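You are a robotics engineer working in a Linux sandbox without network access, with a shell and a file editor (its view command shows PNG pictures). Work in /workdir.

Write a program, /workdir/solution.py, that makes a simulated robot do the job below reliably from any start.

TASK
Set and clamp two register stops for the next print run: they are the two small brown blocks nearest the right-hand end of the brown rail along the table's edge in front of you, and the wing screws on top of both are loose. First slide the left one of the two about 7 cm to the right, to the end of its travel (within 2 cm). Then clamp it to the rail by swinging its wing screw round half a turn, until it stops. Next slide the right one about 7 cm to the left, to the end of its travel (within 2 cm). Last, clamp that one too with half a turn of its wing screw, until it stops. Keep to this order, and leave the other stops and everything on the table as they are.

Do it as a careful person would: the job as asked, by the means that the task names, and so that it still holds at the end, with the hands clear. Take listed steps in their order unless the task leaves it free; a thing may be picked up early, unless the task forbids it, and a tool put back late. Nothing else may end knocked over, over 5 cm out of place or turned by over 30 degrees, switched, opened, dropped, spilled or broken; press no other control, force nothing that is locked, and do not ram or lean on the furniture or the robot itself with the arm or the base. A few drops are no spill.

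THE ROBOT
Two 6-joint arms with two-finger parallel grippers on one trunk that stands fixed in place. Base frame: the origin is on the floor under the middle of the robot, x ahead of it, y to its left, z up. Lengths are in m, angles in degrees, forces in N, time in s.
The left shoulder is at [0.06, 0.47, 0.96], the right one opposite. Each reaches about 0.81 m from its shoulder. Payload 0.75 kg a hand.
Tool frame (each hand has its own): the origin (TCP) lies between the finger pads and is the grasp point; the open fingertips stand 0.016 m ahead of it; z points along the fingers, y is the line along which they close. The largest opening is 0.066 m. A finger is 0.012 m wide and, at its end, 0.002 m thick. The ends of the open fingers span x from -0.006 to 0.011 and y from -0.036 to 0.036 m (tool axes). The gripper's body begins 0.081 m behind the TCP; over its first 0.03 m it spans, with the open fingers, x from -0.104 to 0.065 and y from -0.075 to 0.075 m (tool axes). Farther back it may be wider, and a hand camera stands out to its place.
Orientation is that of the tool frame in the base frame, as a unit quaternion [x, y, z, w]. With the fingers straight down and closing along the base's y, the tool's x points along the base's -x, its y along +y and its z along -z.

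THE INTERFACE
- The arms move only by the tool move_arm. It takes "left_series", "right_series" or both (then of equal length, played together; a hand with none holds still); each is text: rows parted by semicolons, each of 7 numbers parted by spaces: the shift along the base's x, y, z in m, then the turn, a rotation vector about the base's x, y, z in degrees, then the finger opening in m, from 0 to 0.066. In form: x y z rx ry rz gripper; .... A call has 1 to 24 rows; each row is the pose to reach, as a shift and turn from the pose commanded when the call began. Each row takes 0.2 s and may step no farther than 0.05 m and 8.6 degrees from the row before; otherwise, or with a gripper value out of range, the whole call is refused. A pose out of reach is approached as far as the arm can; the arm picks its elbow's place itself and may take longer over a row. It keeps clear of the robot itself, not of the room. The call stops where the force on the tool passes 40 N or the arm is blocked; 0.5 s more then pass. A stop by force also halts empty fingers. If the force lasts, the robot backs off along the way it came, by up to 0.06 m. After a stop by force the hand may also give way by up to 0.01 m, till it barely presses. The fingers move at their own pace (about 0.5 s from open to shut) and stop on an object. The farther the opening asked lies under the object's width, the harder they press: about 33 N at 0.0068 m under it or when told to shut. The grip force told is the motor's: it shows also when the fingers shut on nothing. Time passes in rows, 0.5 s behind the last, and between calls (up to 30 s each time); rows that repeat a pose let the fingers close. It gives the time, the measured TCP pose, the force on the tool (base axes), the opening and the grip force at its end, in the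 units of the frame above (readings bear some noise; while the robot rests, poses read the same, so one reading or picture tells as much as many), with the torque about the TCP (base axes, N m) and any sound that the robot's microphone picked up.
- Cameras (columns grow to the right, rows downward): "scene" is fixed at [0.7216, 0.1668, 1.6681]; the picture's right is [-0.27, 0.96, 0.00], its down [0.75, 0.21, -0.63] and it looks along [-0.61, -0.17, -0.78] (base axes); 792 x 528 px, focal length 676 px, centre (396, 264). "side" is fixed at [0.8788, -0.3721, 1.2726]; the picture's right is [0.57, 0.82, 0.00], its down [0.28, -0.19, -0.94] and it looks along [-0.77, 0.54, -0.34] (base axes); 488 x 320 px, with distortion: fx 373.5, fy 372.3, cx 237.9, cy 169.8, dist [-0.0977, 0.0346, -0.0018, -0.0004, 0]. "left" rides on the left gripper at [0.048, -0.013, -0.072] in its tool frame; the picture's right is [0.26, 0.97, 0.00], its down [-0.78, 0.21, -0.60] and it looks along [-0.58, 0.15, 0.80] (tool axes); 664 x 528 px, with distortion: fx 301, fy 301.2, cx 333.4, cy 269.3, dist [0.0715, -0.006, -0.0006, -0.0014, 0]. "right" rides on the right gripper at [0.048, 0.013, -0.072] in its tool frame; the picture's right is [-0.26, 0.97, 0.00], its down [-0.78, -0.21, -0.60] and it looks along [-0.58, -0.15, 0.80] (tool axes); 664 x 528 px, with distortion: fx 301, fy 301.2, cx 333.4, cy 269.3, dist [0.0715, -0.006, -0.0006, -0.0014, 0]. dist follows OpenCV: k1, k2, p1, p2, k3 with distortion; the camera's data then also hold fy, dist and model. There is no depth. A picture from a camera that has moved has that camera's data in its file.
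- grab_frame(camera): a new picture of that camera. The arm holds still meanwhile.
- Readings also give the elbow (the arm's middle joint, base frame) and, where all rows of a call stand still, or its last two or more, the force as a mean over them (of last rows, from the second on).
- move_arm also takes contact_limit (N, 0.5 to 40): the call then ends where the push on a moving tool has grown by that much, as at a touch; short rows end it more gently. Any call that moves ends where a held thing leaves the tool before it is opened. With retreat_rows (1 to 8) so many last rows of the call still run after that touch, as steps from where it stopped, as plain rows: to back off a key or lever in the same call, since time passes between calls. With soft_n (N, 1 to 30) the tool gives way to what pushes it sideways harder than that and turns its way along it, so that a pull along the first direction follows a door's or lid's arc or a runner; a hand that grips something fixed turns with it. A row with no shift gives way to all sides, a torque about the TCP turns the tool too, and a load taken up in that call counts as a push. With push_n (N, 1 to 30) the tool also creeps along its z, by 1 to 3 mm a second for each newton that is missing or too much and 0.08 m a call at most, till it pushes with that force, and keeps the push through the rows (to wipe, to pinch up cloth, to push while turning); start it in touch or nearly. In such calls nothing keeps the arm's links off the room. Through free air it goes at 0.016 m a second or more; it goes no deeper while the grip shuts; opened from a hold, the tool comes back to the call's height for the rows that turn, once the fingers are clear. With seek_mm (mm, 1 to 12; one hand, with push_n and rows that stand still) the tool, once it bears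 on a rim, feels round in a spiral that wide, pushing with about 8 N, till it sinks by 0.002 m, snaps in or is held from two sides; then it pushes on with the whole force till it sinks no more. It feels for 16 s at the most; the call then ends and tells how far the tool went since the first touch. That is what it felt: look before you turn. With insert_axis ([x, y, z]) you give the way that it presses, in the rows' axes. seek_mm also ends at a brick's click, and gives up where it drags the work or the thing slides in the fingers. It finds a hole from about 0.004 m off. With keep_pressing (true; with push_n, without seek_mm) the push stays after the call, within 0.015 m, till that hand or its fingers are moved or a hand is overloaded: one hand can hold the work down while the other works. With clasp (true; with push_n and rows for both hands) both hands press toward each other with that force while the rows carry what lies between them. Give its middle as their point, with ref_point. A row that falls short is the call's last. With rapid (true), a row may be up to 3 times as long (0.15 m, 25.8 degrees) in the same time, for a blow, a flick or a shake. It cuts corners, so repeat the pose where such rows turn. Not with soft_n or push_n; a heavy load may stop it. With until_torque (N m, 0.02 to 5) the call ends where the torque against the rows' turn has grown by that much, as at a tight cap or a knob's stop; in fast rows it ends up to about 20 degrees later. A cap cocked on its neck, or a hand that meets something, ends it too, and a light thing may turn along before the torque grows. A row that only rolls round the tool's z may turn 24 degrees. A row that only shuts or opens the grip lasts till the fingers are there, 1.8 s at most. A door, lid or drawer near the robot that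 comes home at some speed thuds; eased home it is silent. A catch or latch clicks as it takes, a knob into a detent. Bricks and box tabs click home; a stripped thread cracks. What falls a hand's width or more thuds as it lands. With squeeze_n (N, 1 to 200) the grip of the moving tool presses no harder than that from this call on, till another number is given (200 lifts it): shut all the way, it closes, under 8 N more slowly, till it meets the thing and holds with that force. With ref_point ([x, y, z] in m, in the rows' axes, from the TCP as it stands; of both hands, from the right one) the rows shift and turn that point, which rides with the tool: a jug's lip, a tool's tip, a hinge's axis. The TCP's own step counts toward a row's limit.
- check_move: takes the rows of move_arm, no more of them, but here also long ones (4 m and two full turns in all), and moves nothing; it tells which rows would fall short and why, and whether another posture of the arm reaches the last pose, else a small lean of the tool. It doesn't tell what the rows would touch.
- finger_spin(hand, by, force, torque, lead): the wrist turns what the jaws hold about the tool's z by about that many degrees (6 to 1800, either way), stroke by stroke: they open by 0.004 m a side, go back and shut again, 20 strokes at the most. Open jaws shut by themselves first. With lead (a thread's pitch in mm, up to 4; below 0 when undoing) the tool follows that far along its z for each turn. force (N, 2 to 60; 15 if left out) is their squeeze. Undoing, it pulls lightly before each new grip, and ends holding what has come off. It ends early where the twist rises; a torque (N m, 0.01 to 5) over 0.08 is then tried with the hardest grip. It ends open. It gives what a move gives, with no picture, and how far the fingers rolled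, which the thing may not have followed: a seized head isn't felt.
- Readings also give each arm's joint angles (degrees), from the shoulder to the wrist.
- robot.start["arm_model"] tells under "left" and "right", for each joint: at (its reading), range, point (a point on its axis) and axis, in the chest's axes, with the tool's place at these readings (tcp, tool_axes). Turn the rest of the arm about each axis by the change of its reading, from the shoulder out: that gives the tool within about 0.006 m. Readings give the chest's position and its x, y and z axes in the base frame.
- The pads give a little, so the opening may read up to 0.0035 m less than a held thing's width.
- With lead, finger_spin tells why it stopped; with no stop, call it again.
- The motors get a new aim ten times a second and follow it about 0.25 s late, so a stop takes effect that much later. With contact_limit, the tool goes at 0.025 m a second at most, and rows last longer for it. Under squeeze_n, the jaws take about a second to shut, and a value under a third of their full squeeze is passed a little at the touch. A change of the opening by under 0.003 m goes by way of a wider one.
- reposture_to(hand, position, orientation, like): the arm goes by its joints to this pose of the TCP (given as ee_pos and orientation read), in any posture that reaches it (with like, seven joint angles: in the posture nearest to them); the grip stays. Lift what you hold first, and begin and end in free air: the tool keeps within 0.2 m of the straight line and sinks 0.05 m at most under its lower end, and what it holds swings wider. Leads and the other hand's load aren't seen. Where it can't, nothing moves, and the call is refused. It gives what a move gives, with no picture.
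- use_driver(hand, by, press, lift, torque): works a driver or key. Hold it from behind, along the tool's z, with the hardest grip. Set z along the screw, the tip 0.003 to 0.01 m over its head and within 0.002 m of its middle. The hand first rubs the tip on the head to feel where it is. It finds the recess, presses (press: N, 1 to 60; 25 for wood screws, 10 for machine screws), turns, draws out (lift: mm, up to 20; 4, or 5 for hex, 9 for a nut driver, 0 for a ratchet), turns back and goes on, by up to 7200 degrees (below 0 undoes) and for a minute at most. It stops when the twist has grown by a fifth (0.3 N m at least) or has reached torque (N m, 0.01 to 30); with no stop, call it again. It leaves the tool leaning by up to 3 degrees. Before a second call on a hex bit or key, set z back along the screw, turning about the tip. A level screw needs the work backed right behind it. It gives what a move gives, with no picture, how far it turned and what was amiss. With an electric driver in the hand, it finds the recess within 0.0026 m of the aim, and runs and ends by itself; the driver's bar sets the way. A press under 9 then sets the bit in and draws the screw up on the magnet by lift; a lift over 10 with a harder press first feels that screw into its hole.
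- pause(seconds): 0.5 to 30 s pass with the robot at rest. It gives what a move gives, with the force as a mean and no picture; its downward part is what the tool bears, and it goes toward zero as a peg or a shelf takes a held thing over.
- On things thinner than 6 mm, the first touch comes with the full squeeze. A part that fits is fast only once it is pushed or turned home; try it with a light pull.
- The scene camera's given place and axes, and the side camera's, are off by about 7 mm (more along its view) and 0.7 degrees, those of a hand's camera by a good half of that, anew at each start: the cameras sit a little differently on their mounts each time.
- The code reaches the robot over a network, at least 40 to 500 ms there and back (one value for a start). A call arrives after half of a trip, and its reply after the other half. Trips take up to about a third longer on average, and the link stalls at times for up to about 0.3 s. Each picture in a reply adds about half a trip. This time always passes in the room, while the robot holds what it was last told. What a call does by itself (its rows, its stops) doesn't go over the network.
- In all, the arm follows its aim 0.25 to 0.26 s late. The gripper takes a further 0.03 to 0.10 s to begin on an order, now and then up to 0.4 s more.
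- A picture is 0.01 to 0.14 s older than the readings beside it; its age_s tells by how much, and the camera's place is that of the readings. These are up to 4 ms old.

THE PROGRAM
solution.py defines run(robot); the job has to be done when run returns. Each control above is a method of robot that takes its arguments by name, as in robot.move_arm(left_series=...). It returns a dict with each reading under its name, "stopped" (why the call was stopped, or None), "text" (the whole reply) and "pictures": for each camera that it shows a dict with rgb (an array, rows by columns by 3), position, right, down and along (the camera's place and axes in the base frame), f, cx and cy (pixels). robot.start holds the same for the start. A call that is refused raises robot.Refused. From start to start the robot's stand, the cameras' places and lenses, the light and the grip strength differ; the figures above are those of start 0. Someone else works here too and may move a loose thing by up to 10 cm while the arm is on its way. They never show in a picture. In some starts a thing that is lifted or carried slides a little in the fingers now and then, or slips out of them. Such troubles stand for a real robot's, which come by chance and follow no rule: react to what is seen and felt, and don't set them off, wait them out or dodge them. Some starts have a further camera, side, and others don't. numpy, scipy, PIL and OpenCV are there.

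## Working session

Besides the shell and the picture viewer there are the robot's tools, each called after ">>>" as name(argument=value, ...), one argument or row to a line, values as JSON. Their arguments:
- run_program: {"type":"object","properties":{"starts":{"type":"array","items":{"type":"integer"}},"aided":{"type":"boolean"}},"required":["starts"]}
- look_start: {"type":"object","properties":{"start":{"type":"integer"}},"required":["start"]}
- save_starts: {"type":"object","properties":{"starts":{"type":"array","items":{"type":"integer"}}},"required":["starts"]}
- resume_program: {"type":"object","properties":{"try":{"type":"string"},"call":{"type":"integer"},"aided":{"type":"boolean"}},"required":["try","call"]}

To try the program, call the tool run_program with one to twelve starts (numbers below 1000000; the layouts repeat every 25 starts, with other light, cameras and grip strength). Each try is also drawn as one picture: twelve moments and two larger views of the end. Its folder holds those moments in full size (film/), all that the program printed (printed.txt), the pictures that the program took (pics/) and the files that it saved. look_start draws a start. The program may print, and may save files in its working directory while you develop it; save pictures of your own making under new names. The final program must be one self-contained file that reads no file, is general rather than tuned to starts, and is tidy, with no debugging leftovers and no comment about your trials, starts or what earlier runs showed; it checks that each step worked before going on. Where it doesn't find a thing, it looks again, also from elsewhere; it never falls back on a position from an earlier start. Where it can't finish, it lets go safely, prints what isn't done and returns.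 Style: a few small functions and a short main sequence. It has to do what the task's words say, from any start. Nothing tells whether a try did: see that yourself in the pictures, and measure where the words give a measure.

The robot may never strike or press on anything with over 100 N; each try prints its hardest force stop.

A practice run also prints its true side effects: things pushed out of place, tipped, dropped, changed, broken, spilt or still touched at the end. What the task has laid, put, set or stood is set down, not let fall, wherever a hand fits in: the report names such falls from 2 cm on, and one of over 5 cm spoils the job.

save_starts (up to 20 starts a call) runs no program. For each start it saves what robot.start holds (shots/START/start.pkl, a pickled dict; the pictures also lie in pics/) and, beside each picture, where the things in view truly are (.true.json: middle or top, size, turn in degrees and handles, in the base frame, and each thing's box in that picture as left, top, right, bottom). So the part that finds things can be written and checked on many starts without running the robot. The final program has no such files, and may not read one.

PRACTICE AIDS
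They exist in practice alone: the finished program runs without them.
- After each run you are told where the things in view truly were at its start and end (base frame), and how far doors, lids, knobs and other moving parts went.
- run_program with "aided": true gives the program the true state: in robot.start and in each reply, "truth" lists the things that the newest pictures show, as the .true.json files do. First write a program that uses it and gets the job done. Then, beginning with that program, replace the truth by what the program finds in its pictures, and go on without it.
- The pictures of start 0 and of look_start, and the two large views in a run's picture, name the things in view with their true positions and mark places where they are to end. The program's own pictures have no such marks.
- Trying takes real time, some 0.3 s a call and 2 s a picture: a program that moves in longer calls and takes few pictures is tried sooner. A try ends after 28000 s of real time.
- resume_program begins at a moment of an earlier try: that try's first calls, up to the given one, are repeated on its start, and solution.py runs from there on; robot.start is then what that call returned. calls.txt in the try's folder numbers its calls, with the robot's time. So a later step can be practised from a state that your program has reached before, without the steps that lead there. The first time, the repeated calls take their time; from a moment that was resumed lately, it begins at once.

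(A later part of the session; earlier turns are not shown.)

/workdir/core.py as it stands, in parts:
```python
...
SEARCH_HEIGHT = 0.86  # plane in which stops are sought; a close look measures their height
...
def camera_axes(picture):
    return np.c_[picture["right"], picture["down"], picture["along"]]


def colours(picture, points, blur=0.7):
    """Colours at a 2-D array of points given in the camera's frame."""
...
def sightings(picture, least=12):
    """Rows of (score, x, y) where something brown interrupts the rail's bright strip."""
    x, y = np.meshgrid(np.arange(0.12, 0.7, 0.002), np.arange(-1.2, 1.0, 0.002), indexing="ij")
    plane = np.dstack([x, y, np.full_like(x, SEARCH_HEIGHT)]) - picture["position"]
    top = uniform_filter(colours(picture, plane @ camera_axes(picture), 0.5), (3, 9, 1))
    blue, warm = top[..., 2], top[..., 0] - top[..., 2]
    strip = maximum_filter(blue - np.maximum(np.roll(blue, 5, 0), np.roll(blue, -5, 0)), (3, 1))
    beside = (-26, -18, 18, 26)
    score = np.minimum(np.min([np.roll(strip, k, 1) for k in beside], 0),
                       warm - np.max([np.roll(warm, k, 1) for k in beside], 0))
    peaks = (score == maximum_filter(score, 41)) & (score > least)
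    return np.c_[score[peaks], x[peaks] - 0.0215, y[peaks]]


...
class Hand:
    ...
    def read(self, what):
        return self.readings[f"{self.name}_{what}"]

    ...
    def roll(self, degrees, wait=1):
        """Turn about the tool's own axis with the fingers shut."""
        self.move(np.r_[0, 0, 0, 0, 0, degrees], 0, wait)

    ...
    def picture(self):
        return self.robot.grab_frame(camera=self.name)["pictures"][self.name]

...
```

>>> run_program(
  starts=[0,2,11,18,5],
  aided=true,
)

```text
start 0: the program ran to its end; ended at 76 s after 63 calls; force stops 1, the hardest at 40 N; side effects: none; picture: runs/008_start0/film.png
truly, at the start (base frame, m): third near register stop middle [0.343, 0.32, 0.843], slid to -0.03 (shut -0.04, open 0.04); third near wing screw middle [0.338, 0.32, 0.875], turned to 180.0 degrees (shut 0.0, open 180.0); fourth near register stop middle [0.343, -0.18, 0.843], slid to 0.03 (shut -0.04, open 0.04); fourth near wing screw middle [0.338, -0.18, 0.875], turned to 180.0 degrees (shut 0.0, open 180.0); front panel of the third station middle [0.584, 0.293, 0.85], its own corners [[0.537, 0.444, 0.85], [0.545, 0.145, 0.85], [0.653, 0.146, 0.85], [0.654, 0.443, 0.85]], 100% lying open; front panel of the fourth station middle [0.598, -0.163, 0.85], its own corners [[0.556, -0.019, 0.85], [0.556, -0.308, 0.85], [0.665, -0.308, 0.85], [0.666, -0.019, 0.85]], 100% lying open; middle panel of the third station middle [0.744, 0.289, 0.85], its own corners [[0.702, 0.438, 0.85], [0.699, 0.144, 0.85], [0.81, 0.142, 0.85], [0.816, 0.436, 0.85]], 100% lying open
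truly, at the end (base frame, m): third near register stop middle [0.343, 0.32, 0.843], slid to -0.03 (shut -0.04, open 0.04); third near wing screw middle [0.338, 0.32, 0.875], turned to 180.0 degrees (shut 0.0, open 180.0); fourth near register stop middle [0.343, -0.19, 0.843], slid to 0.04 (shut -0.04, open 0.04); fourth near wing screw middle [0.338, -0.19, 0.875], turned to 180.0 degrees (shut 0.0, open 180.0); front panel of the fourth station middle [0.598, -0.163, 0.85], its own corners [[0.556, -0.019, 0.85], [0.556, -0.308, 0.85], [0.665, -0.308, 0.85], [0.666, -0.019, 0.85]], 100% lying open; front panel of the third station middle [0.584, 0.293, 0.85], its own corners [[0.537, 0.444, 0.85], [0.545, 0.145, 0.85], [0.653, 0.146, 0.85], [0.654, 0.443, 0.85]], 100% lying open
truly, parts that move: third near register stop slides from -40 (shut) to 40 (open) mm: -30 at the start, -30 to -30 on the way, -30 at the end; third near wing screw turns from 0 (shut) to 180 (open) degrees: 180 at the start, 180 to 180 on the way, 180 at the end; fourth near register stop slides from -40 (shut) to 40 (open) mm: 30 at the start, 30 to 40 on the way, 40 at the end; fourth near wing screw turns from 0 (shut) to 180 (open) degrees: 180 at the start, 180 to 180 on the way, 180 at the end

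start 2: the program ran to its end; ended at 177 s after 112 calls; force stops 0; side effects: none; picture: runs/008_start2/film.png
truly, at the start (base frame, m): third near register stop middle [0.393, 0.27, 0.843], slid to -0.03 (shut -0.04, open 0.04); third near wing screw middle [0.388, 0.27, 0.875], turned to 180.0 degrees (shut 0.0, open 180.0); fourth near register stop middle [0.393, -0.23, 0.843], slid to 0.03 (shut -0.04, open 0.04); fourth near wing screw middle [0.388, -0.23, 0.875], turned to 180.0 degrees (shut 0.0, open 180.0)
truly, at the end (base frame, m): third near register stop middle [0.393, 0.2, 0.843], slid to 0.0398 (shut -0.04, open 0.04); third near wing screw middle [0.388, 0.2, 0.875], turned to -0.0 degrees (shut 0.0, open 180.0); fourth near register stop middle [0.393, -0.16, 0.843], slid to -0.04 (shut -0.04, open 0.04); fourth near wing screw middle [0.388, -0.16, 0.875], turned to -0.0 degrees (shut 0.0, open 180.0); front panel of the fourth station middle [0.648, -0.213, 0.85], its own corners [[0.606, -0.069, 0.85], [0.606, -0.358, 0.85], [0.716, -0.358, 0.85], [0.716, -0.069, 0.85]], 100% lying open; front panel of the third station middle [0.634, 0.244, 0.85], its own corners [[0.587, 0.394, 0.85], [0.595, 0.095, 0.85], [0.703, 0.096, 0.85], [0.703, 0.393, 0.85]], 100% lying open; second near wing screw middle [0.388, 0.697, 0.875], turned to 0.0 degrees (shut 0.0, open 180.0)
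truly, parts that move: third near register stop slides from -40 (shut) to 40 (open) mm: -30 at the start, -30 to 40 on the way, 39.8 at the end; third near wing screw turns from 0 (shut) to 180 (open) degrees: 180 at the start, -0.1 to 180 on the way, -0 at the end; fourth near register stop slides from -40 (shut) to 40 (open) mm: 30 at the start, -40 to 30 on the way, -40 at the end; fourth near wing screw turns from 0 (shut) to 180 (open) degrees: 180 at the start, -0 to 180 on the way, -0 at the end; second near wing screw turns from 0 (shut) to 180 (open) degrees: 0 at the start, 0 to 0 on the way, 0 at the end; second near register stop slides from -40 (shut) to 40 (open) mm: 0 at the start, 0 to 0 on the way, 0 at the end

start 11: the program ran to its end; ended at 150 s after 109 calls; force stops 0; side effects: none; picture: runs/008_start11/film.png
truly, at the start (base frame, m): third near register stop middle [0.243, 0.27, 0.843], slid to -0.03 (shut -0.04, open 0.04); third near wing screw middle [0.238, 0.27, 0.875], turned to 180.0 degrees (shut 0.0, open 180.0); fourth near register stop middle [0.243, -0.23, 0.843], slid to 0.03 (shut -0.04, open 0.04); fourth near wing screw middle [0.238, -0.23, 0.875], turned to 180.0 degrees (shut 0.0, open 180.0); front panel of the third station middle [0.484, 0.244, 0.85], its own corners [[0.437, 0.394, 0.85], [0.445, 0.095, 0.85], [0.553, 0.096, 0.85], [0.553, 0.393, 0.85]], 100% lying open; front panel of the fourth station middle [0.498, -0.213, 0.85], its own corners [[0.456, -0.069, 0.85], [0.456, -0.358, 0.85], [0.566, -0.358, 0.85], [0.566, -0.069, 0.85]], 100% lying open; middle panel of the third station middle [0.644, 0.239, 0.85], its own corners [[0.602, 0.388, 0.85], [0.599, 0.094, 0.85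], [0.71, 0.092, 0.85], [0.716, 0.386, 0.85]], 100% lying open
truly, at the end (base frame, m): third near register stop middle [0.243, 0.201, 0.843], slid to 0.0392 (shut -0.04, open 0.04); third near wing screw middle [0.238, 0.201, 0.875], turned to -0.0 degrees (shut 0.0, open 180.0); fourth near register stop middle [0.243, -0.16, 0.843], slid to -0.04 (shut -0.04, open 0.04); fourth near wing screw middle [0.238, -0.16, 0.875], turned to -0.1 degrees (shut 0.0, open 180.0); front panel of the fourth station middle [0.498, -0.213, 0.85], its own corners [[0.456, -0.069, 0.85], [0.456, -0.358, 0.85], [0.566, -0.358, 0.85], [0.566, -0.069, 0.85]], 100% lying open; front panel of the third station middle [0.484, 0.244, 0.85], its own corners [[0.437, 0.394, 0.85], [0.445, 0.095, 0.85], [0.553, 0.096, 0.85], [0.553, 0.393, 0.85]], 100% lying open; second near wing screw middle [0.238, 0.697, 0.875], turned to 0.0 degrees (shut 0.0, open 180.0)
truly, parts that move: third near register stop slides from -40 (shut) to 40 (open) mm: -30 at the start, -30 to 40 on the way, 39.2 at the end; third near wing screw turns from 0 (shut) to 180 (open) degrees: 180 at the start, -0.1 to 180 on the way, -0 at the end; fourth near register stop slides from -40 (shut) to 40 (open) mm: 30 at the start, -40 to 30 on the way, -40 at the end; fourth near wing screw turns from 0 (shut) to 180 (open) degrees: 180 at the start, -0.1 to 180 on the way, -0.1 at the end; second near wing screw turns from 0 (shut) to 180 (open) degrees: 0 at the start, 0 to 0 on the way, 0 at the end; second near register stop slides from -40 (shut) to 40 (open) mm: 0 at the start, 0 to 0 on the way, 0 at the end

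start 18: the program ran to its end; ended at 194 s after 111 calls; force stops 0; side effects: none; picture: runs/008_start18/film.png
truly, at the start (base frame, m): third near register stop middle [0.293, 0.12, 0.843], slid to -0.03 (shut -0.04, open 0.04); third near wing screw middle [0.288, 0.12, 0.875], turned to 180.0 degrees (shut 0.0, open 180.0); fourth near register stop middle [0.293, -0.38, 0.843], slid to 0.03 (shut -0.04, open 0.04); fourth near wing screw middle [0.288, -0.38, 0.875], turned to 180.0 degrees (shut 0.0, open 180.0); second near wing screw middle [0.288, 0.547, 0.875], turned to 0.0 degrees (shut 0.0, open 180.0); second near register stop middle [0.293, 0.547, 0.843], slid to 0.0 (shut -0.04, open 0.04); wide squeegee middle [0.38, 0.646, 0.895], turned -91.0 degrees; front panel of the fourth station middle [0.548, -0.363, 0.85], its own corners [[0.506, -0.219, 0.85], [0.506, -0.508, 0.85], [0.616, -0.508, 0.85], [0.616, -0.219, 0.85]], 100% lying open
truly, at the end (base frame, m): third near register stop middle [0.293, 0.05, 0.843], slid to 0.04 (shut -0.04, open 0.04); third near wing screw middle [0.288, 0.05, 0.875], turned to -0.0 degrees (shut 0.0, open 180.0); fourth near register stop middle [0.293, -0.31, 0.843], slid to -0.04 (shut -0.04, open 0.04); fourth near wing screw middle [0.288, -0.31, 0.875], turned to -0.1 degrees (shut 0.0, open 180.0); second near wing screw middle [0.288, 0.547, 0.875], turned to 0.0 degrees (shut 0.0, open 180.0); second near register stop middle [0.293, 0.547, 0.843], slid to 0.0 (shut -0.04, open 0.04); front panel of the fourth station middle [0.548, -0.363, 0.85], its own corners [[0.506, -0.219, 0.85], [0.506, -0.508, 0.85], [0.616, -0.508, 0.85], [0.616, -0.219, 0.85]], 100%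 lying open; wide squeegee middle [0.38, 0.646, 0.895], turned -91.0 degrees
truly, parts that move: third near register stop slides from -40 (shut) to 40 (open) mm: -30 at the start, -30 to 40 on the way, 40 at the end; third near wing screw turns from 0 (shut) to 180 (open) degrees: 180 at the start, -0.1 to 180 on the way, -0 at the end; fourth near register stop slides from -40 (shut) to 40 (open) mm: 30 at the start, -40 to 30 on the way, -40 at the end; fourth near wing screw turns from 0 (shut) to 180 (open) degrees: 180 at the start, -0.1 to 180 on the way, -0.1 at the end; second near wing screw turns from 0 (shut) to 180 (open) degrees: 0 at the start, 0 to 0 on the way, 0 at the end; second near register stop slides from -40 (shut) to 40 (open) mm: 0 at the start, 0 to 0 on the way, 0 at the end

start 5: the program ran to its end; ended at 215 s after 125 calls; force stops 1, the hardest at 40 N; side effects: none; picture: runs/008_start5/film.png
truly, at the start (base frame, m): third near register stop middle [0.443, 0.07, 0.843], slid to -0.03 (shut -0.04, open 0.04); third near wing screw middle [0.438, 0.07, 0.875], turned to 180.0 degrees (shut 0.0, open 180.0); fourth near register stop middle [0.442, -0.43, 0.843], slid to 0.03 (shut -0.04, open 0.04); fourth near wing screw middle [0.438, -0.43, 0.875], turned to 180.0 degrees (shut 0.0, open 180.0); second near wing screw middle [0.438, 0.497, 0.875], turned to 0.0 degrees (shut 0.0, open 180.0); second near register stop middle [0.443, 0.497, 0.843], slid to 0.0 (shut -0.04, open 0.04); wide squeegee middle [0.53, 0.596, 0.895], turned -91.0 degrees; front panel of the fourth station middle [0.698, -0.413, 0.85], its own corners [[0.656, -0.269, 0.85], [0.656, -0.558, 0.85], [0.765, -0.558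, 0.85], [0.766, -0.269, 0.85]], 100% lying open
truly, at the end (base frame, m): third near register stop middle [0.443, 0.0, 0.843], slid to 0.04 (shut -0.04, open 0.04); third near wing screw middle [0.438, 0.0, 0.875], turned to -0.1 degrees (shut 0.0, open 180.0); fourth near register stop middle [0.442, -0.36, 0.843], slid to -0.0399 (shut -0.04, open 0.04); fourth near wing screw middle [0.438, -0.36, 0.875], turned to -0.1 degrees (shut 0.0, open 180.0); second near register stop middle [0.443, 0.497, 0.843], slid to 0.0 (shut -0.04, open 0.04); wide squeegee middle [0.53, 0.596, 0.895], turned -91.0 degrees; front panel of the fourth station middle [0.698, -0.413, 0.85], its own corners [[0.656, -0.269, 0.85], [0.656, -0.558, 0.85], [0.765, -0.558, 0.85], [0.766, -0.269, 0.85]], 100% lying open
truly, parts that move: third near register stop slides from -40 (shut) to 40 (open) mm: -30 at the start, -30 to 40 on the way, 40 at the end; third near wing screw turns from 0 (shut) to 180 (open) degrees: 180 at the start, -0.1 to 180 on the way, -0.1 at the end; fourth near register stop slides from -40 (shut) to 40 (open) mm: 30 at the start, -40 to 30 on the way, -39.9 at the end; fourth near wing screw turns from 0 (shut) to 180 (open) degrees: 180 at the start, -0.1 to 180 on the way, -0.1 at the end; second near wing screw turns from 0 (shut) to 180 (open) degrees: 0 at the start, 0 to 0 on the way, 0 at the end; second near register stop slides from -40 (shut) to 40 (open) mm: 0 at the start, 0 to 0 on the way, 0 at the end
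```

```bash
cd /workdir && cat > tr.sh <<'E'
sed 's/  */ /g; s/\[ /[/g; s/ \]/]/g; s/np.float64//g' $1/printed.txt
E
chmod +x tr.sh; for s in 0 2 11 18 5; do echo "## $s"; ./tr.sh runs/008_start$s | grep -E "SEEN|find_pair|TROUBLE|Gave|view_wing|turn_wing" | cut -c1-420; done; ./tr.sh runs/008_start0 | sed -n 5,30p | cut -c1-200;  ./tr.sh runs/008_start5 | grep -B4 -A4 -i "force" | cut -c1-260
```

```text
## 0
SEEN [(12, 0.303, -0.486), (12, 0.299, -0.418), (16, 0.289, -0.284), (40, 0.347, -0.17), (49, 0.323, -0.166), (49, 0.323, -0.166), (13, 0.299, -0.086), (12, 0.293, 0.068), (27, 0.341, 0.32), (28, 0.343, 0.324), (43, 0.321, 0.336), (43, 0.321, 0.336)]
== find_pair ((0.3225000000000002, -0.16599999999999904), (0.29850000000000015, -0.41799999999999926))
TROUBLE push_to_end the right hand was stopped: stopped in row 3 (right hand): the force on the tool passed its limit at 40 N (the readings are from after the stop); the commanded pose is now the measured one
TROUBLE slide the stop did not slide to its end
Gave up: the stop did not slide to its end. Not done: slide the left stop, clamp the left stop, slide the right stop, clamp the right stop.
## 2
SEEN [(17, 0.329, -0.344), (38, 0.381, -0.242), (36, 0.381, -0.242), (43, 0.405, -0.232), (38, 0.385, 0.252), (43, 0.383, 0.26), (12, 0.319, 0.376)]
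== find_pair ((0.38250000000000023, 0.26000000000000134), (0.40450000000000025, -0.2319999999999991))
== view_wing -13.0
== turn_wing (210, True)
== view_wing -13.0
== view_wing 0.0
== turn_wing (204, True)
== view_wing 0.0
## 11
SEEN [(40, 0.239, -0.25), (47, 0.249, -0.244), (47, 0.249, -0.24), (47, 0.215, 0.258), (34, 0.221, 0.266), (44, 0.247, 0.276), (42, 0.247, 0.276)]
== find_pair ((0.2145000000000001, 0.25800000000000134), (0.24850000000000014, -0.2399999999999991))
== view_wing -14.0
== turn_wing (204, True)
== view_wing -11.0
== view_wing 0.5
== turn_wing (207.1, True)
== view_wing 0.0
## 18
SEEN [(42, 0.289, -0.396), (40, 0.299, -0.388), (41, 0.303, -0.388), (42, 0.305, -0.384), (42, 0.291, 0.11), (42, 0.291, 0.11), (46, 0.273, 0.142), (13, 0.435, 0.208), (13, 0.435, 0.208)]
== find_pair ((0.27250000000000013, 0.14200000000000124), (0.28850000000000015, -0.39599999999999924))
== view_wing -13.5
== turn_wing (204, True)
== view_wing -13.5
== view_wing -0.5
== turn_wing (204, True)
== view_wing 0.5
## 5
SEEN [(19, 0.675, -0.94), (19, 0.677, -0.94), (44, 0.445, -0.448), (39, 0.447, -0.444), (39, 0.441, -0.426), (39, 0.441, -0.426), (43, 0.443, 0.072), (42, 0.443, 0.074), (15, 0.407, 0.258), (24, 0.569, 0.482), (13, 0.427, 0.648)]
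== find_pair ((0.4425000000000003, 0.07200000000000117), (0.4445000000000003, -0.4479999999999993))
== view_wing -13.5
== turn_wing (90, False)
== view_wing 53.0
== turn_wing (90, True)
== view_wing -14.0
== view_wing -1.0
== turn_wing (210, True)
== view_wing -1.0
 r t6 fly [322.5 -166. 1000. 0. 0. 0.] lag [-1.4 -4. -4.8 -0.7 0.8 0.2] [48.9, 9.1, 0.0, 91.0, 0.2, 81.1, 48.7] 
FIT fing 0.80 [-0.1 0.1 0.2] [0.3 -0.1 -1.5]
FIT stop 0.58 [0.3 -1.1 3.4] [1.6 0.9 -1.1]
DATUM [339.4 -177. 857.1 0.1 -1.2 3.6]
 r t8 [0.2 3.7 68.3 -3.5 -0.7 -0.5] lag [-1.2 -0.3 -1.5 -0.2 0.1 -0.2] F [0. 1.7 5.3] Tz -0.08 g 66.0 0 [30.0, 180.0] 
 r t9 [0.6 -0.5 64.4 -4. -0.1 0.1] lag [-0.6 -0.8 -2.1 -0.2 -0. -0.1] F [0.2 1. 3.5] Tz 0.01 g 66.0 0 [30.0, 180.0] 
FIT stop 0.59 [0.2 0. 0.1] [-0.3 -0.3 1.7]
DATUM [339.2 -177.5 858.7 0.3 -1.2 3.7]
 r t10 [0.3 -0.8 62.5 -4.3 0.1 0.] lag [-0.3 -1.6 -4.6 -0.5 0. -0.1] F [-2. -3.4 0.6] Tz 0.05 g 66.0 0 [30.0, 180.0] 
 r t11 [-2. -0.4 62.5 -4.3 0.6 -0.1] lag [-2.3 -2. -7.1 -0.8 0.7 -0.2] F [-7. -6.9 -2.9] Tz 0.03 g 66.0 0 [30.0, 180.0] 
 r t13 [1.2 1.5 10.3 -3.6 -0.3 0.1] lag [-1.1 -0.5 -0.9 -0.4 0.4 -0.1] F [1.5 1. 6.5] Tz -0.02 g 66.0 0 [30.0, 180.0] 
 r t14 [0.3 0.7 3.7 -3.9 -0.1 0.1] lag [-0.8 0.2 -1.2 -0.3 0.3 0.1] F [0.9 1.5 4.7] Tz 0.01 g 66.0 0 [30.0, 180.0] 
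 r t15 [-1.9 -12.5 -6. -4.9 0.8 -0.1] lag [-2.6 -1. -11.3 -1.2 1.2 0.] F [8.7 11.6 -1.9] Tz -0.04 g 44.2 1 [36.7, 180.0] 
 r t16 [-4.5 -16.9 0.3 -3.6 0.5 0.] lag [-7.1 6.6 -15. -0.8 1.7 0.] F [11.2 21.5 -8.6] Tz -0.03 g 45.6 5 [40.0, 180.0] 
 r t18 [-4.6 -18.8 2.9 -2.7 -0. 0.4] lag [-11.7 16.7 -16.1 0.5 1.7 0.4] F [5.4 27.2 -16.7] Tz -0.08 g 47.4 11 [40.0, 180.0] 
 r t19 [2.8 -16.1 8.6 -4.1 -0.5 0.1] lag [-4.3 -3.4 -10.4 -0.9 1.2 0.2] F [-6.4 -5.2 -2.9] Tz 0.02 g 66.0 0 [40.0, 180.0] 
== push_to_end None
 r t20 [3.1 -15.9 8.9 -4.1 -0.5 0.1] lag [-4. -3.2 -10.1 -0.9 1.2 0.2] F [-4.7 -4. -3.5] Tz 0.00 g 66.0 0 [40.0, 180.0] 
 r t23 [1.2 -11.1 91.6 -5.2 0. -0.3] lag [-1.3 -2.9 -17.2 -2. 1.7 -0.3] F [1. 1.8 -7.5] Tz 0.02 g 66.0 0 [40.0, 180.0] 
 r t24 fly [339.2 -188.3 998.7 0.3 -1.2 3.7] lag [-1.6 -1.2 -18.5 -1.9 1.7 0.1] [45.7, 9.3, 0.0, 93.5, -0.8, 78.7, 42.0] 
FIT fing 0.79 [-0.2 0.1 0.2] [0.1 -0.6 -2.1]
FIT stop 0.64 [0.3 -1. 3.5] [0.4 -3. -0.2]
DATUM [338.9 -187.3 857.6 0.1 -1.3 3.6]
 r t26 [1.4 1.4 82. -2.2 -1.4 0.1] lag [-0.2 0.2 -1.5 -0.1 0.3 0.2] F [1.3 1.1 5.1] Tz -0.04 g 66.0 0 [40.0, 180.0] 
 r t27 [-0.1 0.2 64.9 -3.9 -0. -0.3] lag [-0.3 0.3 -1.6 -0. 0.3 -0.2] F [1.6 0.8 5.2] Tz -0.01 g 66.0 0 [40.0, 180.0] 
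FIT stop 0.61 [0.4 -0. 0.1] [0.3 0.2 1.2]
== grip_wing None
 l t60 [-4.1 0.1 21. -10.4 -7.9 47.1] lag [-4.7 1.2 -0.9 0.6 1. 0.6] F [-6.1 7.2 9.3] Tz 0.14 g 8.4 33 [40.0, 150.2] 
 l t62 [-5.1 1.2 20.9 -10.3 -7.5 18.3] lag [-5.7 2.3 -1. 0.7 1.4 1.7] F [-4. 1.9 14.4] Tz 0.37 g 8.0 33 [40.0, 121.1] 
 l t64 [-5.7 3. 21.3 -9.8 -7.2 -12.] lag [-6.3 4.1 -0.6 1.2 1.6 1.5] F [-22.3 27.3 8.3] Tz 0.24 g 7.6 33 [40.0, 91.3] 
 l t66 [-5.4 4.9 21.5 -9.2 -7.2 -40.1] lag [0. 0. 0. 0. 0. 0.] F [-17.6 23.2 -6.6] Tz -0.09 g 7.2 33 [40.0, 64.9] stopped in row 5 (left hand): the force on the tool passed its limit at 40 N (the readings are from after the stop); the commanded pose is now the
== turn_wing (90, False)
 l t68 [-4.9 4.3 21.5 -9.5 -7.3 -39.6] lag [0.5 -0.6 0. -0.3 -0. 0.6] F [6.7 -7.8 2.] Tz 0.00 g 65.4 0 [39.0, 64.9] 
 l t71 [-14.7 13.4 92.4 -8.3 -6.5 -39.4] lag [2.3 -1.6 -17.8 0.9 0.8 0.7] F [-0.9 1.7 -8.1] Tz -0.03 g 65.4 0 [39.0, 64.9] 
 l t72 fly [418.3 27. 995.6 -8.3 -9.1 3.] lag [-0.5 -1.6 -28.5 2.5 2.2 -0.2] [51.8, 40.6, 0.0, 46.5, -1.8, 84.1, 54.9] 
```

```bash
cd /workdir && ls runs/008_start0/pics | head -12; cat runs/008_start0/pics/*_right.json | head -c 700; echo; cat > t16.py <<'E'
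import pickle,json,glob,sys,re,os
from core import *
import core
def load(f):
    d=json.load(open(f[:-4]+'.json')); d={k:(np.array(v) if isinstance(v,list) else v) for k,v in d.items()}
    d['rgb']=cv2.imread(f)[:,:,::-1]; return d
def truth(i):
    T={t['name']:t for f in glob.glob(f'shots/{i%25}/pics/000_*.true.json') for t in json.load(open(f))['things']}
    x,y=T['third near wing screw']['centre'][:2]; return x,y
D=[]
for i in range(40):
    s=pickle.load(open(f'shots/{i}/start.pkl','rb'))
    for c in('scene','left','right'): D.append((i,c,s['pictures'][c]))
for d in sorted(glob.glob('runs/00[78]_*')):
    i=int(d.split('start')[1])
    for f in sorted(glob.glob(d+'/pics/*.png')):
        p=load(f)
        if p['position'][2]>1.19 and not os.path.basename(f).startswith('000'): D.append((i,'sv_'+f.split('_')[-1][:-4],p))
for d in sorted(glob.glob('runs/005_*')):
    i=int(d.split('start')[1])
    for h,tag,st,r in pickle.load(open(d+'/log.pkl','rb')):
        if tag=='survey': D.append((i,'sv_'+h,r['pictures'][h]))
pickle.dump([(i,c,p,truth(i)) for i,c,p in D],open('survey.pkl','wb'))
print(len(D))
E
python t16.py
cat > t17.py <<'E'
import pickle
from core import *
def new(picture, least=4):
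    x, y = np.meshgrid(np.arange(0.12, 0.7, 0.002), np.arange(-1.2, 1.0, 0.002), indexing="ij")
    plane = np.dstack([x, y, np.full_like(x, SEARCH_HEIGHT)]) - picture["position"]
    top = uniform_filter(colours(picture, plane @ camera_axes(picture), 0.5), (3, 9, 1))
    blue, warm = top[..., 2], top[..., 0] - top[..., 2]
    strip = maximum_filter(blue - np.maximum(np.roll(blue, 5, 0), np.roll(blue, -5, 0)), (3, 1))
    beside = (-26, -18, 18, 26)
    a=np.min([np.roll(strip, k, 1) for k in beside], 0)
    score = np.minimum(a-np.maximum(strip,0), warm - np.max([np.roll(warm, k, 1) for k in beside], 0))
    peaks = (score == maximum_filter(score, 41)) & (score > least)
    return np.c_[score[peaks], x[peaks] - 0.0215, y[peaks]]
D=pickle.load(open('survey.pkl','rb'))
for f in (lambda p:sightings(p,4),new):
    false=[];true={};err=[]
    for i,c,p,(x,y) in D:
        for s,a,b in f(p):
            d=[np.hypot(a-x,b-y-k) for k in(0,-.5,.427)]
            if min(d)<0.06:
                k=int(np.argmin(d)); true[i,k]=max(true.get((i,k),0),s); err.append(min(d))
            else: false.append((round(s),i,c,round(a-x,2),round(b-y,2)))
    print('true min',sorted((round(true.get((i,k),0)),i,k) for i in range(40) for k in(0,1))[:12])
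    print('false',str(sorted(false,reverse=True)[:14]).replace('np.float64',''))
    print('false on rail',str(sorted([f for f in false if abs(f[3])<.09],reverse=True)[:10]).replace('np.float64',''))
E
python t17.py
```

```text
000_left.json
000_left.png
000_right.json
000_right.png
000_scene.json
000_scene.png
000_side.json
000_side.png
002_left.json
002_left.png
004_right.json
004_right.png
{"position": [0.2396, -0.0256, 1.1732], "right": [0.2542, 0.967, -0.012], "down": [0.7793, -0.1975, 0.5947], "along": [0.5728, -0.1605, -0.8039], "f": 301.0, "cx": 333.4, "cy": 269.3, "fy": 301.2, "dist": [0.0715, -0.006, -0.0006, -0.0014, 0], "model": "radial", "age_s": 0.018}{"position": [0.2585, -0.4868, 1.2076], "right": [0.2559, 0.9667, -0.0021], "down": [0.7895, -0.2078, 0.5775], "along": [0.5579, -0.1495, -0.8164], "f": 301.0, "cx": 333.4, "cy": 269.3, "fy": 301.2, "dist": [0.0715, -0.006, -0.0006, -0.0014, 0], "model": "radial", "age_s": 0.015}{"position": [0.2736, -0.156, 1.0676], "right": [0.2534, 0.9673, -0.0146], "down": [0.7836, -0.1963, 0.5893], "along": [0.5671, -0.1608, -0.80
146
true min [(25, 8, 0), (29, 23, 0), (30, 33, 0), (31, 21, 0), (32, 1, 1), (34, 3, 0), (34, 10, 1), (34, 14, 1), (34, 16, 1), (34, 20, 1), (34, 21, 1), (34, 24, 1)]
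false [(25, 33, 'left', (0.13), (0.4)), (24, 24, 'scene', (0.11), (0.39)), (24, 5, 'left', (0.13), (0.41)), (23, 21, 'left', (0.13), (0.41)), (23, 8, 'left', (0.13), (0.38)), (22, 20, 'left', (0.13), (0.39)), (21, 1, 'scene', (0.11), (0.45)), (19, 21, 'left', (0.13), (0.53)), (19, 21, 'left', (0.13), (0.53)), (19, 5, 'right', (0.24), (-1.01)), (19, 5, 'right', (0.24), (-1.01)), (18, 24, 'left', (0.11), (0.39)), (18, 10, 'left', (0.13), (0.41)), (18, 2, 'sv_right', (-0.06), (-0.61))]
false on rail [(18, 2, 'sv_right', (-0.06), (-0.61)), (17, 26, 'right', (-0.03), (-0.42)), (17, 20, 'left', (0.0), (0.55)), (17, 0, 'sv_right', (-0.05), (-0.6)), (16, 33, 'left', (0.0), (0.55)), (16, 8, 'right', (-0.03), (-0.44)), (16, 8, 'left', (-0.06), (0.14)), (16, 7, 'left', (0.08), (0.37)), (15, 35, 'left', (0.0), (0.57)), (15, 21, 'scene', (0.08), (0.4))]
true min [(20, 8, 0), (24, 33, 0), (27, 21, 0), (29, 23, 0), (32, 1, 1), (33, 21, 1), (34, 3, 0), (34, 10, 1), (34, 14, 1), (34, 16, 1), (34, 20, 1), (34, 24, 1)]
false [(19, 21, 'left', (0.13), (0.53)), (19, 21, 'left', (0.13), (0.53)), (17, 33, 'left', (0.13), (0.4)), (17, 24, 'left', (0.11), (0.4)), (17, 20, 'left', (0.0), (0.55)), (16, 33, 'left', (0.0), (0.55)), (15, 35, 'left', (0.0), (0.57)), (15, 10, 'left', (0.01), (0.57)), (13, 12, 'scene', (0.16), (-0.76)), (13, 12, 'scene', (0.16), (-0.76)), (13, 10, 'left', (0.13), (0.41)), (13, 9, 'scene', (0.33), (-0.6)), (13, 9, 'scene', (0.16), (-0.76)), (13, 9, 'scene', (0.16), (-0.76))]
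false on rail [(17, 20, 'left', (0.0), (0.55)), (16, 33, 'left', (0.0), (0.55)), (15, 35, 'left', (0.0), (0.57)), (15, 10, 'left', (0.01), (0.57)), (13, 5, 'left', (-0.01), (0.58)), (12, 39, 'left', (-0.01), (0.54)), (11, 21, 'left', (-0.0), (0.57)), (10, 24, 'scene', (-0.02), (0.53)), (10, 14, 'left', (-0.01), (0.54)), (9, 23, 'left', (0.01), (0.58))]
```

```bash
cd /workdir && cat > t18.py <<'E'
exec(open('t17.py').read().split('for f in')[0])
ims=[]
for i,c,p,(x,y) in D:
    if c.startswith('sv') or i==8:
        S=new(p); o=[]
        for k in(0,-.5,.427):
            m=[s for s,a,b in S if np.hypot(a-x,b-y-k)<.06]; o.append('%3d(%.2f)'%(max(m+[0]),y+k-p['position'][1]))
        f=[round(s) for s,a,b in S if abs(a-x)<.09 and b<y+.3 and min(abs(b-y),abs(b-y+.5))>.06]
        print(i,c,*o,f)
        if i in(8,5) and c in('sv_left','sv_scene'): ims.append(cv2.resize(p['rgb'][:,:,::-1],(792,528)) if 0 else p['rgb'][:,:,::-1])
cv2.imwrite('zoom.png',np.vstack([np.hstack(ims[:2]),np.hstack(ims[2:4])]))
E
python t18.py
```

```text
8 scene  19(-0.03)  24(-0.53)   0(0.40) []
8 left   0(-0.39)   0(-0.89)   5(0.04) []
8 right   0(0.50)  34(0.00)   0(0.93) []
8 sv_left   0(-0.27)   0(-0.77)   4(0.16) [5]
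8 sv_right   0(0.56)  42(0.06)   0(0.98) []
8 sv_scene  18(-0.03)  24(-0.53)   0(0.40) []
0 sv_left  28(-0.02)   0(-0.52)   0(0.41) []
0 sv_right   0(0.81)   0(0.31)   0(1.23) []
0 sv_scene  43(0.15)  49(-0.35)   0(0.58) [4, 4]
11 sv_left  45(-0.06)   0(-0.56)   4(0.36) []
11 sv_right   0(0.76)   0(0.26)   0(1.18) []
11 sv_scene  40(-0.18)  47(-0.68)   0(0.25) []
18 sv_left  46(-0.22)   0(-0.72)   0(0.21) []
18 sv_right   0(0.61)  42(0.11)   0(1.03) []
18 sv_scene  42(0.14)  41(-0.36)   0(0.57) []
2 sv_left  38(-0.06)   0(-0.56)   4(0.36) []
2 sv_right   0(0.76)   0(0.26)   0(1.18) []
2 sv_scene   0(-0.18)  36(-0.68)   0(0.25) []
5 sv_left   0(-0.27)   0(-0.77)   6(0.16) []
5 sv_right   0(0.56)  44(0.06)   0(0.98) [5, 5]
5 sv_scene  42(-0.22)  39(-0.72)   0(0.21) [4]
11 sv_right   0(0.81)   0(0.31)   0(1.24) []
17 sv_right   0(0.81)   0(0.31)   0(1.24) []
18 sv_right   0(0.66)  43(0.16)   0(1.09) []
2 sv_right   0(0.81)   0(0.31)   0(1.24) []
23 sv_right   0(0.66)  43(0.16)   0(1.09) []
5 sv_right   0(0.61)  44(0.11)   0(1.03) []
7 sv_right   0(0.81)   0(0.31)   0(1.23) []
8 sv_right   0(0.61)  39(0.11)   0(1.03) []
```

View /workdir/zoom.png

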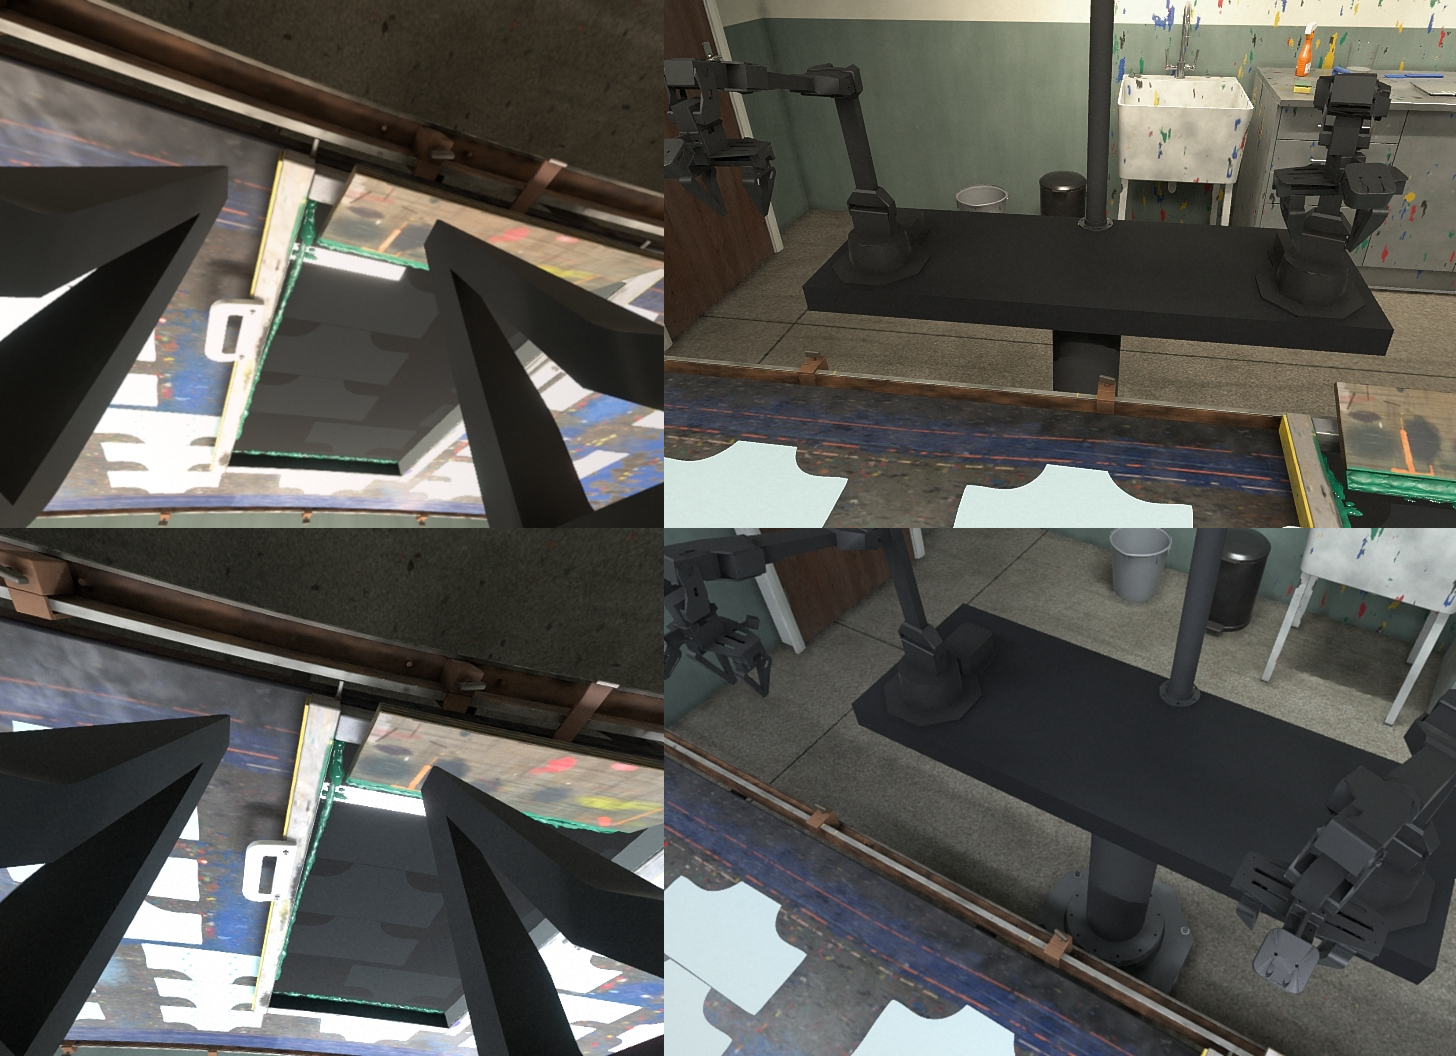

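```bash
cd /workdir && cat > summ.py <<'E'
import sys,re,glob
for d in sys.argv[1:]:
    L=[re.sub(r'\s+',' ',l.replace('np.float64','')).replace('[ ','[').replace(' ]',']').strip() for l in open(d+'/printed.txt')]
    print('##',d,'fing',min(float(l.split()[2]) for l in L if l.startswith('FIT fing')),'stop',min(float(l.split()[2]) for l in L if l.startswith('FIT stop')),
      'wing',[l.split()[-1] for l in L if 'view_wing' in l],'maxF',max(round(sum(float(v)**2 for v in re.search(r'F \[(.*?)\]',l).group(1).split())**.5) for l in L if ' F [' in l))
    D=[float(l.split()[2]) for l in L if l.startswith('DATUM')]
    sh=lambda l:re.sub(r' lag \[.*?\]','',l)[:110]
    for k,l in enumerate(L):
        if 'TROUBLE' in l or 'Gave' in l or 'stopped in' in l: print('  !!',l[:220])
        if l.startswith('== grip_wing'): print('   pre ',sh(L[k-2]));print('   grip',sh(L[k-1]))
        if l.startswith('== turn_wing'): print('   turn',l[13:],' '.join('%s/%s/%s'%(re.search(r'Tz (\S+)',m).group(1),re.search(r' g (\S+)',m).group(1),m.split()[-1][:-1]) for m in L[k-6:k-1] if ' Tz ' in m))
        if l.startswith('== slide'):
            ds=[float(m.split()[2]) for m in L[:k] if m.startswith('DATUM')]; print('   slid %.1f'%(ds[-1]-ds[-3]))
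E
python summ.py runs/008_start{2,11,18,5}
```

```text
## runs/008_start2 fing 0.67 stop 0.52 wing ['-13.0', '-13.0', '0.0', '0.0'] maxF 29
   slid -69.7
   pre  l t49 [0.4 0.3 19.2 0. -0.3 76.8] F [0.6 -0.6 5.8] Tz -0.03 g 26.0 0 [40.0, 180.0]
   grip l t51 [0. -0.1 19.1 0.1 -0.2 76.8] F [-2.2 2. 6.1] Tz -0.04 g 7.8 25 [39.9, 180.0]
   turn (210, True) 0.57/9.1/10.9 0.61/9.1/5.5 0.71/9.4/0.5 1.08/10.4/-0.0 1.03/12.7/-0.1
   slid 69.2
   pre  r t136 [-0.4 -0.2 19.5 0. -0. 90.] F [1.5 2.1 5.9] Tz -0.01 g 25.7 0 [-40.0, 180.0]
   grip r t138 [-0.5 -0.3 19.3 -0.1 0.1 90.] F [-0.2 1.2 7.] Tz 0.05 g 7.5 25 [-40.0, 179.7]
   turn (204, True) 0.60/8.8/15.1 0.66/9.1/10.2 0.72/9.1/5.0 0.70/9.4/0.2 0.87/11.2/-0.0
## runs/008_start11 fing 0.7 stop 0.52 wing ['-14.0', '-11.0', '0.5', '0.0'] maxF 29
   slid -71.2
   pre  l t42 [-0.2 -0.6 20.3 -0.1 0.2 75.7] F [-0.1 -1.6 6.7] Tz -0.03 g 26.0 0 [40.0, 180.0]
   grip l t44 [0.7 -0.2 20.2 -0.2 0.1 75.7] F [1.3 0.2 7.1] Tz -0.03 g 7.6 33 [39.4, 180.0]
   turn (204, True) 0.43/8.6/13.5 0.54/8.8/8.9 0.53/9.0/3.2 0.76/9.5/-0.1 1.00/10.7/-0.1
   slid 69.0
   pre  r t114 [0.9 0.4 20.8 -0. -0.3 90.4] F [0. -1.2 6.8] Tz -0.07 g 26.0 0 [-40.0, 180.0]
   grip r t116 [-0.7 0.6 20.5 -0.1 -0.2 90.8] F [-2.6 -2.7 7.5] Tz -0.04 g 7.6 33 [-40.0, 180.0]
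   turn (207.1, True) 0.67/8.2/9.2 0.70/8.4/4.5 0.79/8.6/-0.0 1.17/10.1/-0.1 1.21/10.9/-0.1
## runs/008_start18 fing 0.68 stop 0.54 wing ['-13.5', '-13.5', '-0.5', '0.5'] maxF 31
   slid -72.7
   pre  l t57 [0.3 -0.9 21.2 -0.4 -0.1 76.1] F [4.4 -9.5 10.9] Tz -0.03 g 25.5 0 [40.0, 180.0]
   grip l t59 [-1.3 -0.6 21.1 -0.3 0.2 76.5] F [-1. -0.6 7.8] Tz -0.02 g 7.7 33 [40.0, 180.0]
   turn (204, True) 0.51/8.8/13.0 0.58/9.1/9.3 0.59/9.5/5.9 0.64/10.1/2.5 0.86/10.9/-0.1
   slid 73.7
   pre  r t151 [0.9 0.2 20.3 0.3 -0.6 89.6] F [-0.6 -1.7 8.3] Tz -0.07 g 25.9 0 [-40.0, 180.0]
   grip r t153 [-1.3 0.2 19.8 0.2 -0.1 89.5] F [-3. 0.3 14.4] Tz -0.05 g 7.3 33 [-40.0, 179.1]
   turn (204, True) 0.49/8.0/11.8 0.63/8.4/8.5 0.73/8.8/3.3 0.84/9.1/-0.1 1.14/10.5/-0.1
## runs/008_start5 fing 0.75 stop 0.51 wing ['-13.5', '53.0', '-14.0', '-1.0', '-1.0'] maxF 36
   slid -72.1
   pre  l t56 [-0.7 0.1 22.4 -10.6 -8.6 76.5] F [9.1 -11.3 13.8] Tz -0.04 g 26.2 1 [40.0, 180.0]
   grip l t58 [-2.7 -0.2 20.8 -10.4 -8.2 76.5] F [4.3 -6.5 12.4] Tz 0.08 g 8.4 33 [40.0, 179.9]
  !! l t66 [-5.4 4.9 21.5 -9.2 -7.2 -40.1] lag [0. 0. 0. 0. 0. 0.] F [-17.6 23.2 -6.6] Tz -0.09 g 7.2 33 [40.0, 64.9] stopped in row 5 (left hand): the force on the tool passed its limit at 40 N (the readings are from after t
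   turn (90, False) 0.08/8.4/179.9 0.14/8.4/150.2 0.37/8.0/121.1 0.24/7.6/91.3
   pre  l t89 [-0.7 -0.4 21.8 -10. -8.4 -36.7] F [-16.7 20.4 1.6] Tz 0.02 g 26.2 0 [39.3, 64.9]
   grip l t91 [0.5 -0.6 21.6 -10.1 -8.6 -36.9] F [5.3 -7.1 9.2] Tz 0.03 g 7.6 33 [40.0, 64.4]
   turn (90, True) 0.55/9.9/16.8 0.55/10.3/11.9 0.59/10.3/7.0 0.67/10.6/1.9 1.01/11.4/-0.1
   slid 73.8
   pre  r t170 [-0.5 0.1 19.3 0.4 0.2 89.] F [3.8 2.3 9.] Tz -0.01 g 25.8 0 [-40.0, 180.0]
   grip r t172 [-0.8 -0.1 19.3 0.5 0.3 88.9] F [-4.4 -0.1 5.9] Tz 0.05 g 7.6 33 [-40.0, 180.0]
   turn (210, True) 0.58/8.4/7.4 0.56/8.7/2.1 0.86/9.1/-0.1 1.17/10.6/-0.1 1.36/12.9/-0.1
```

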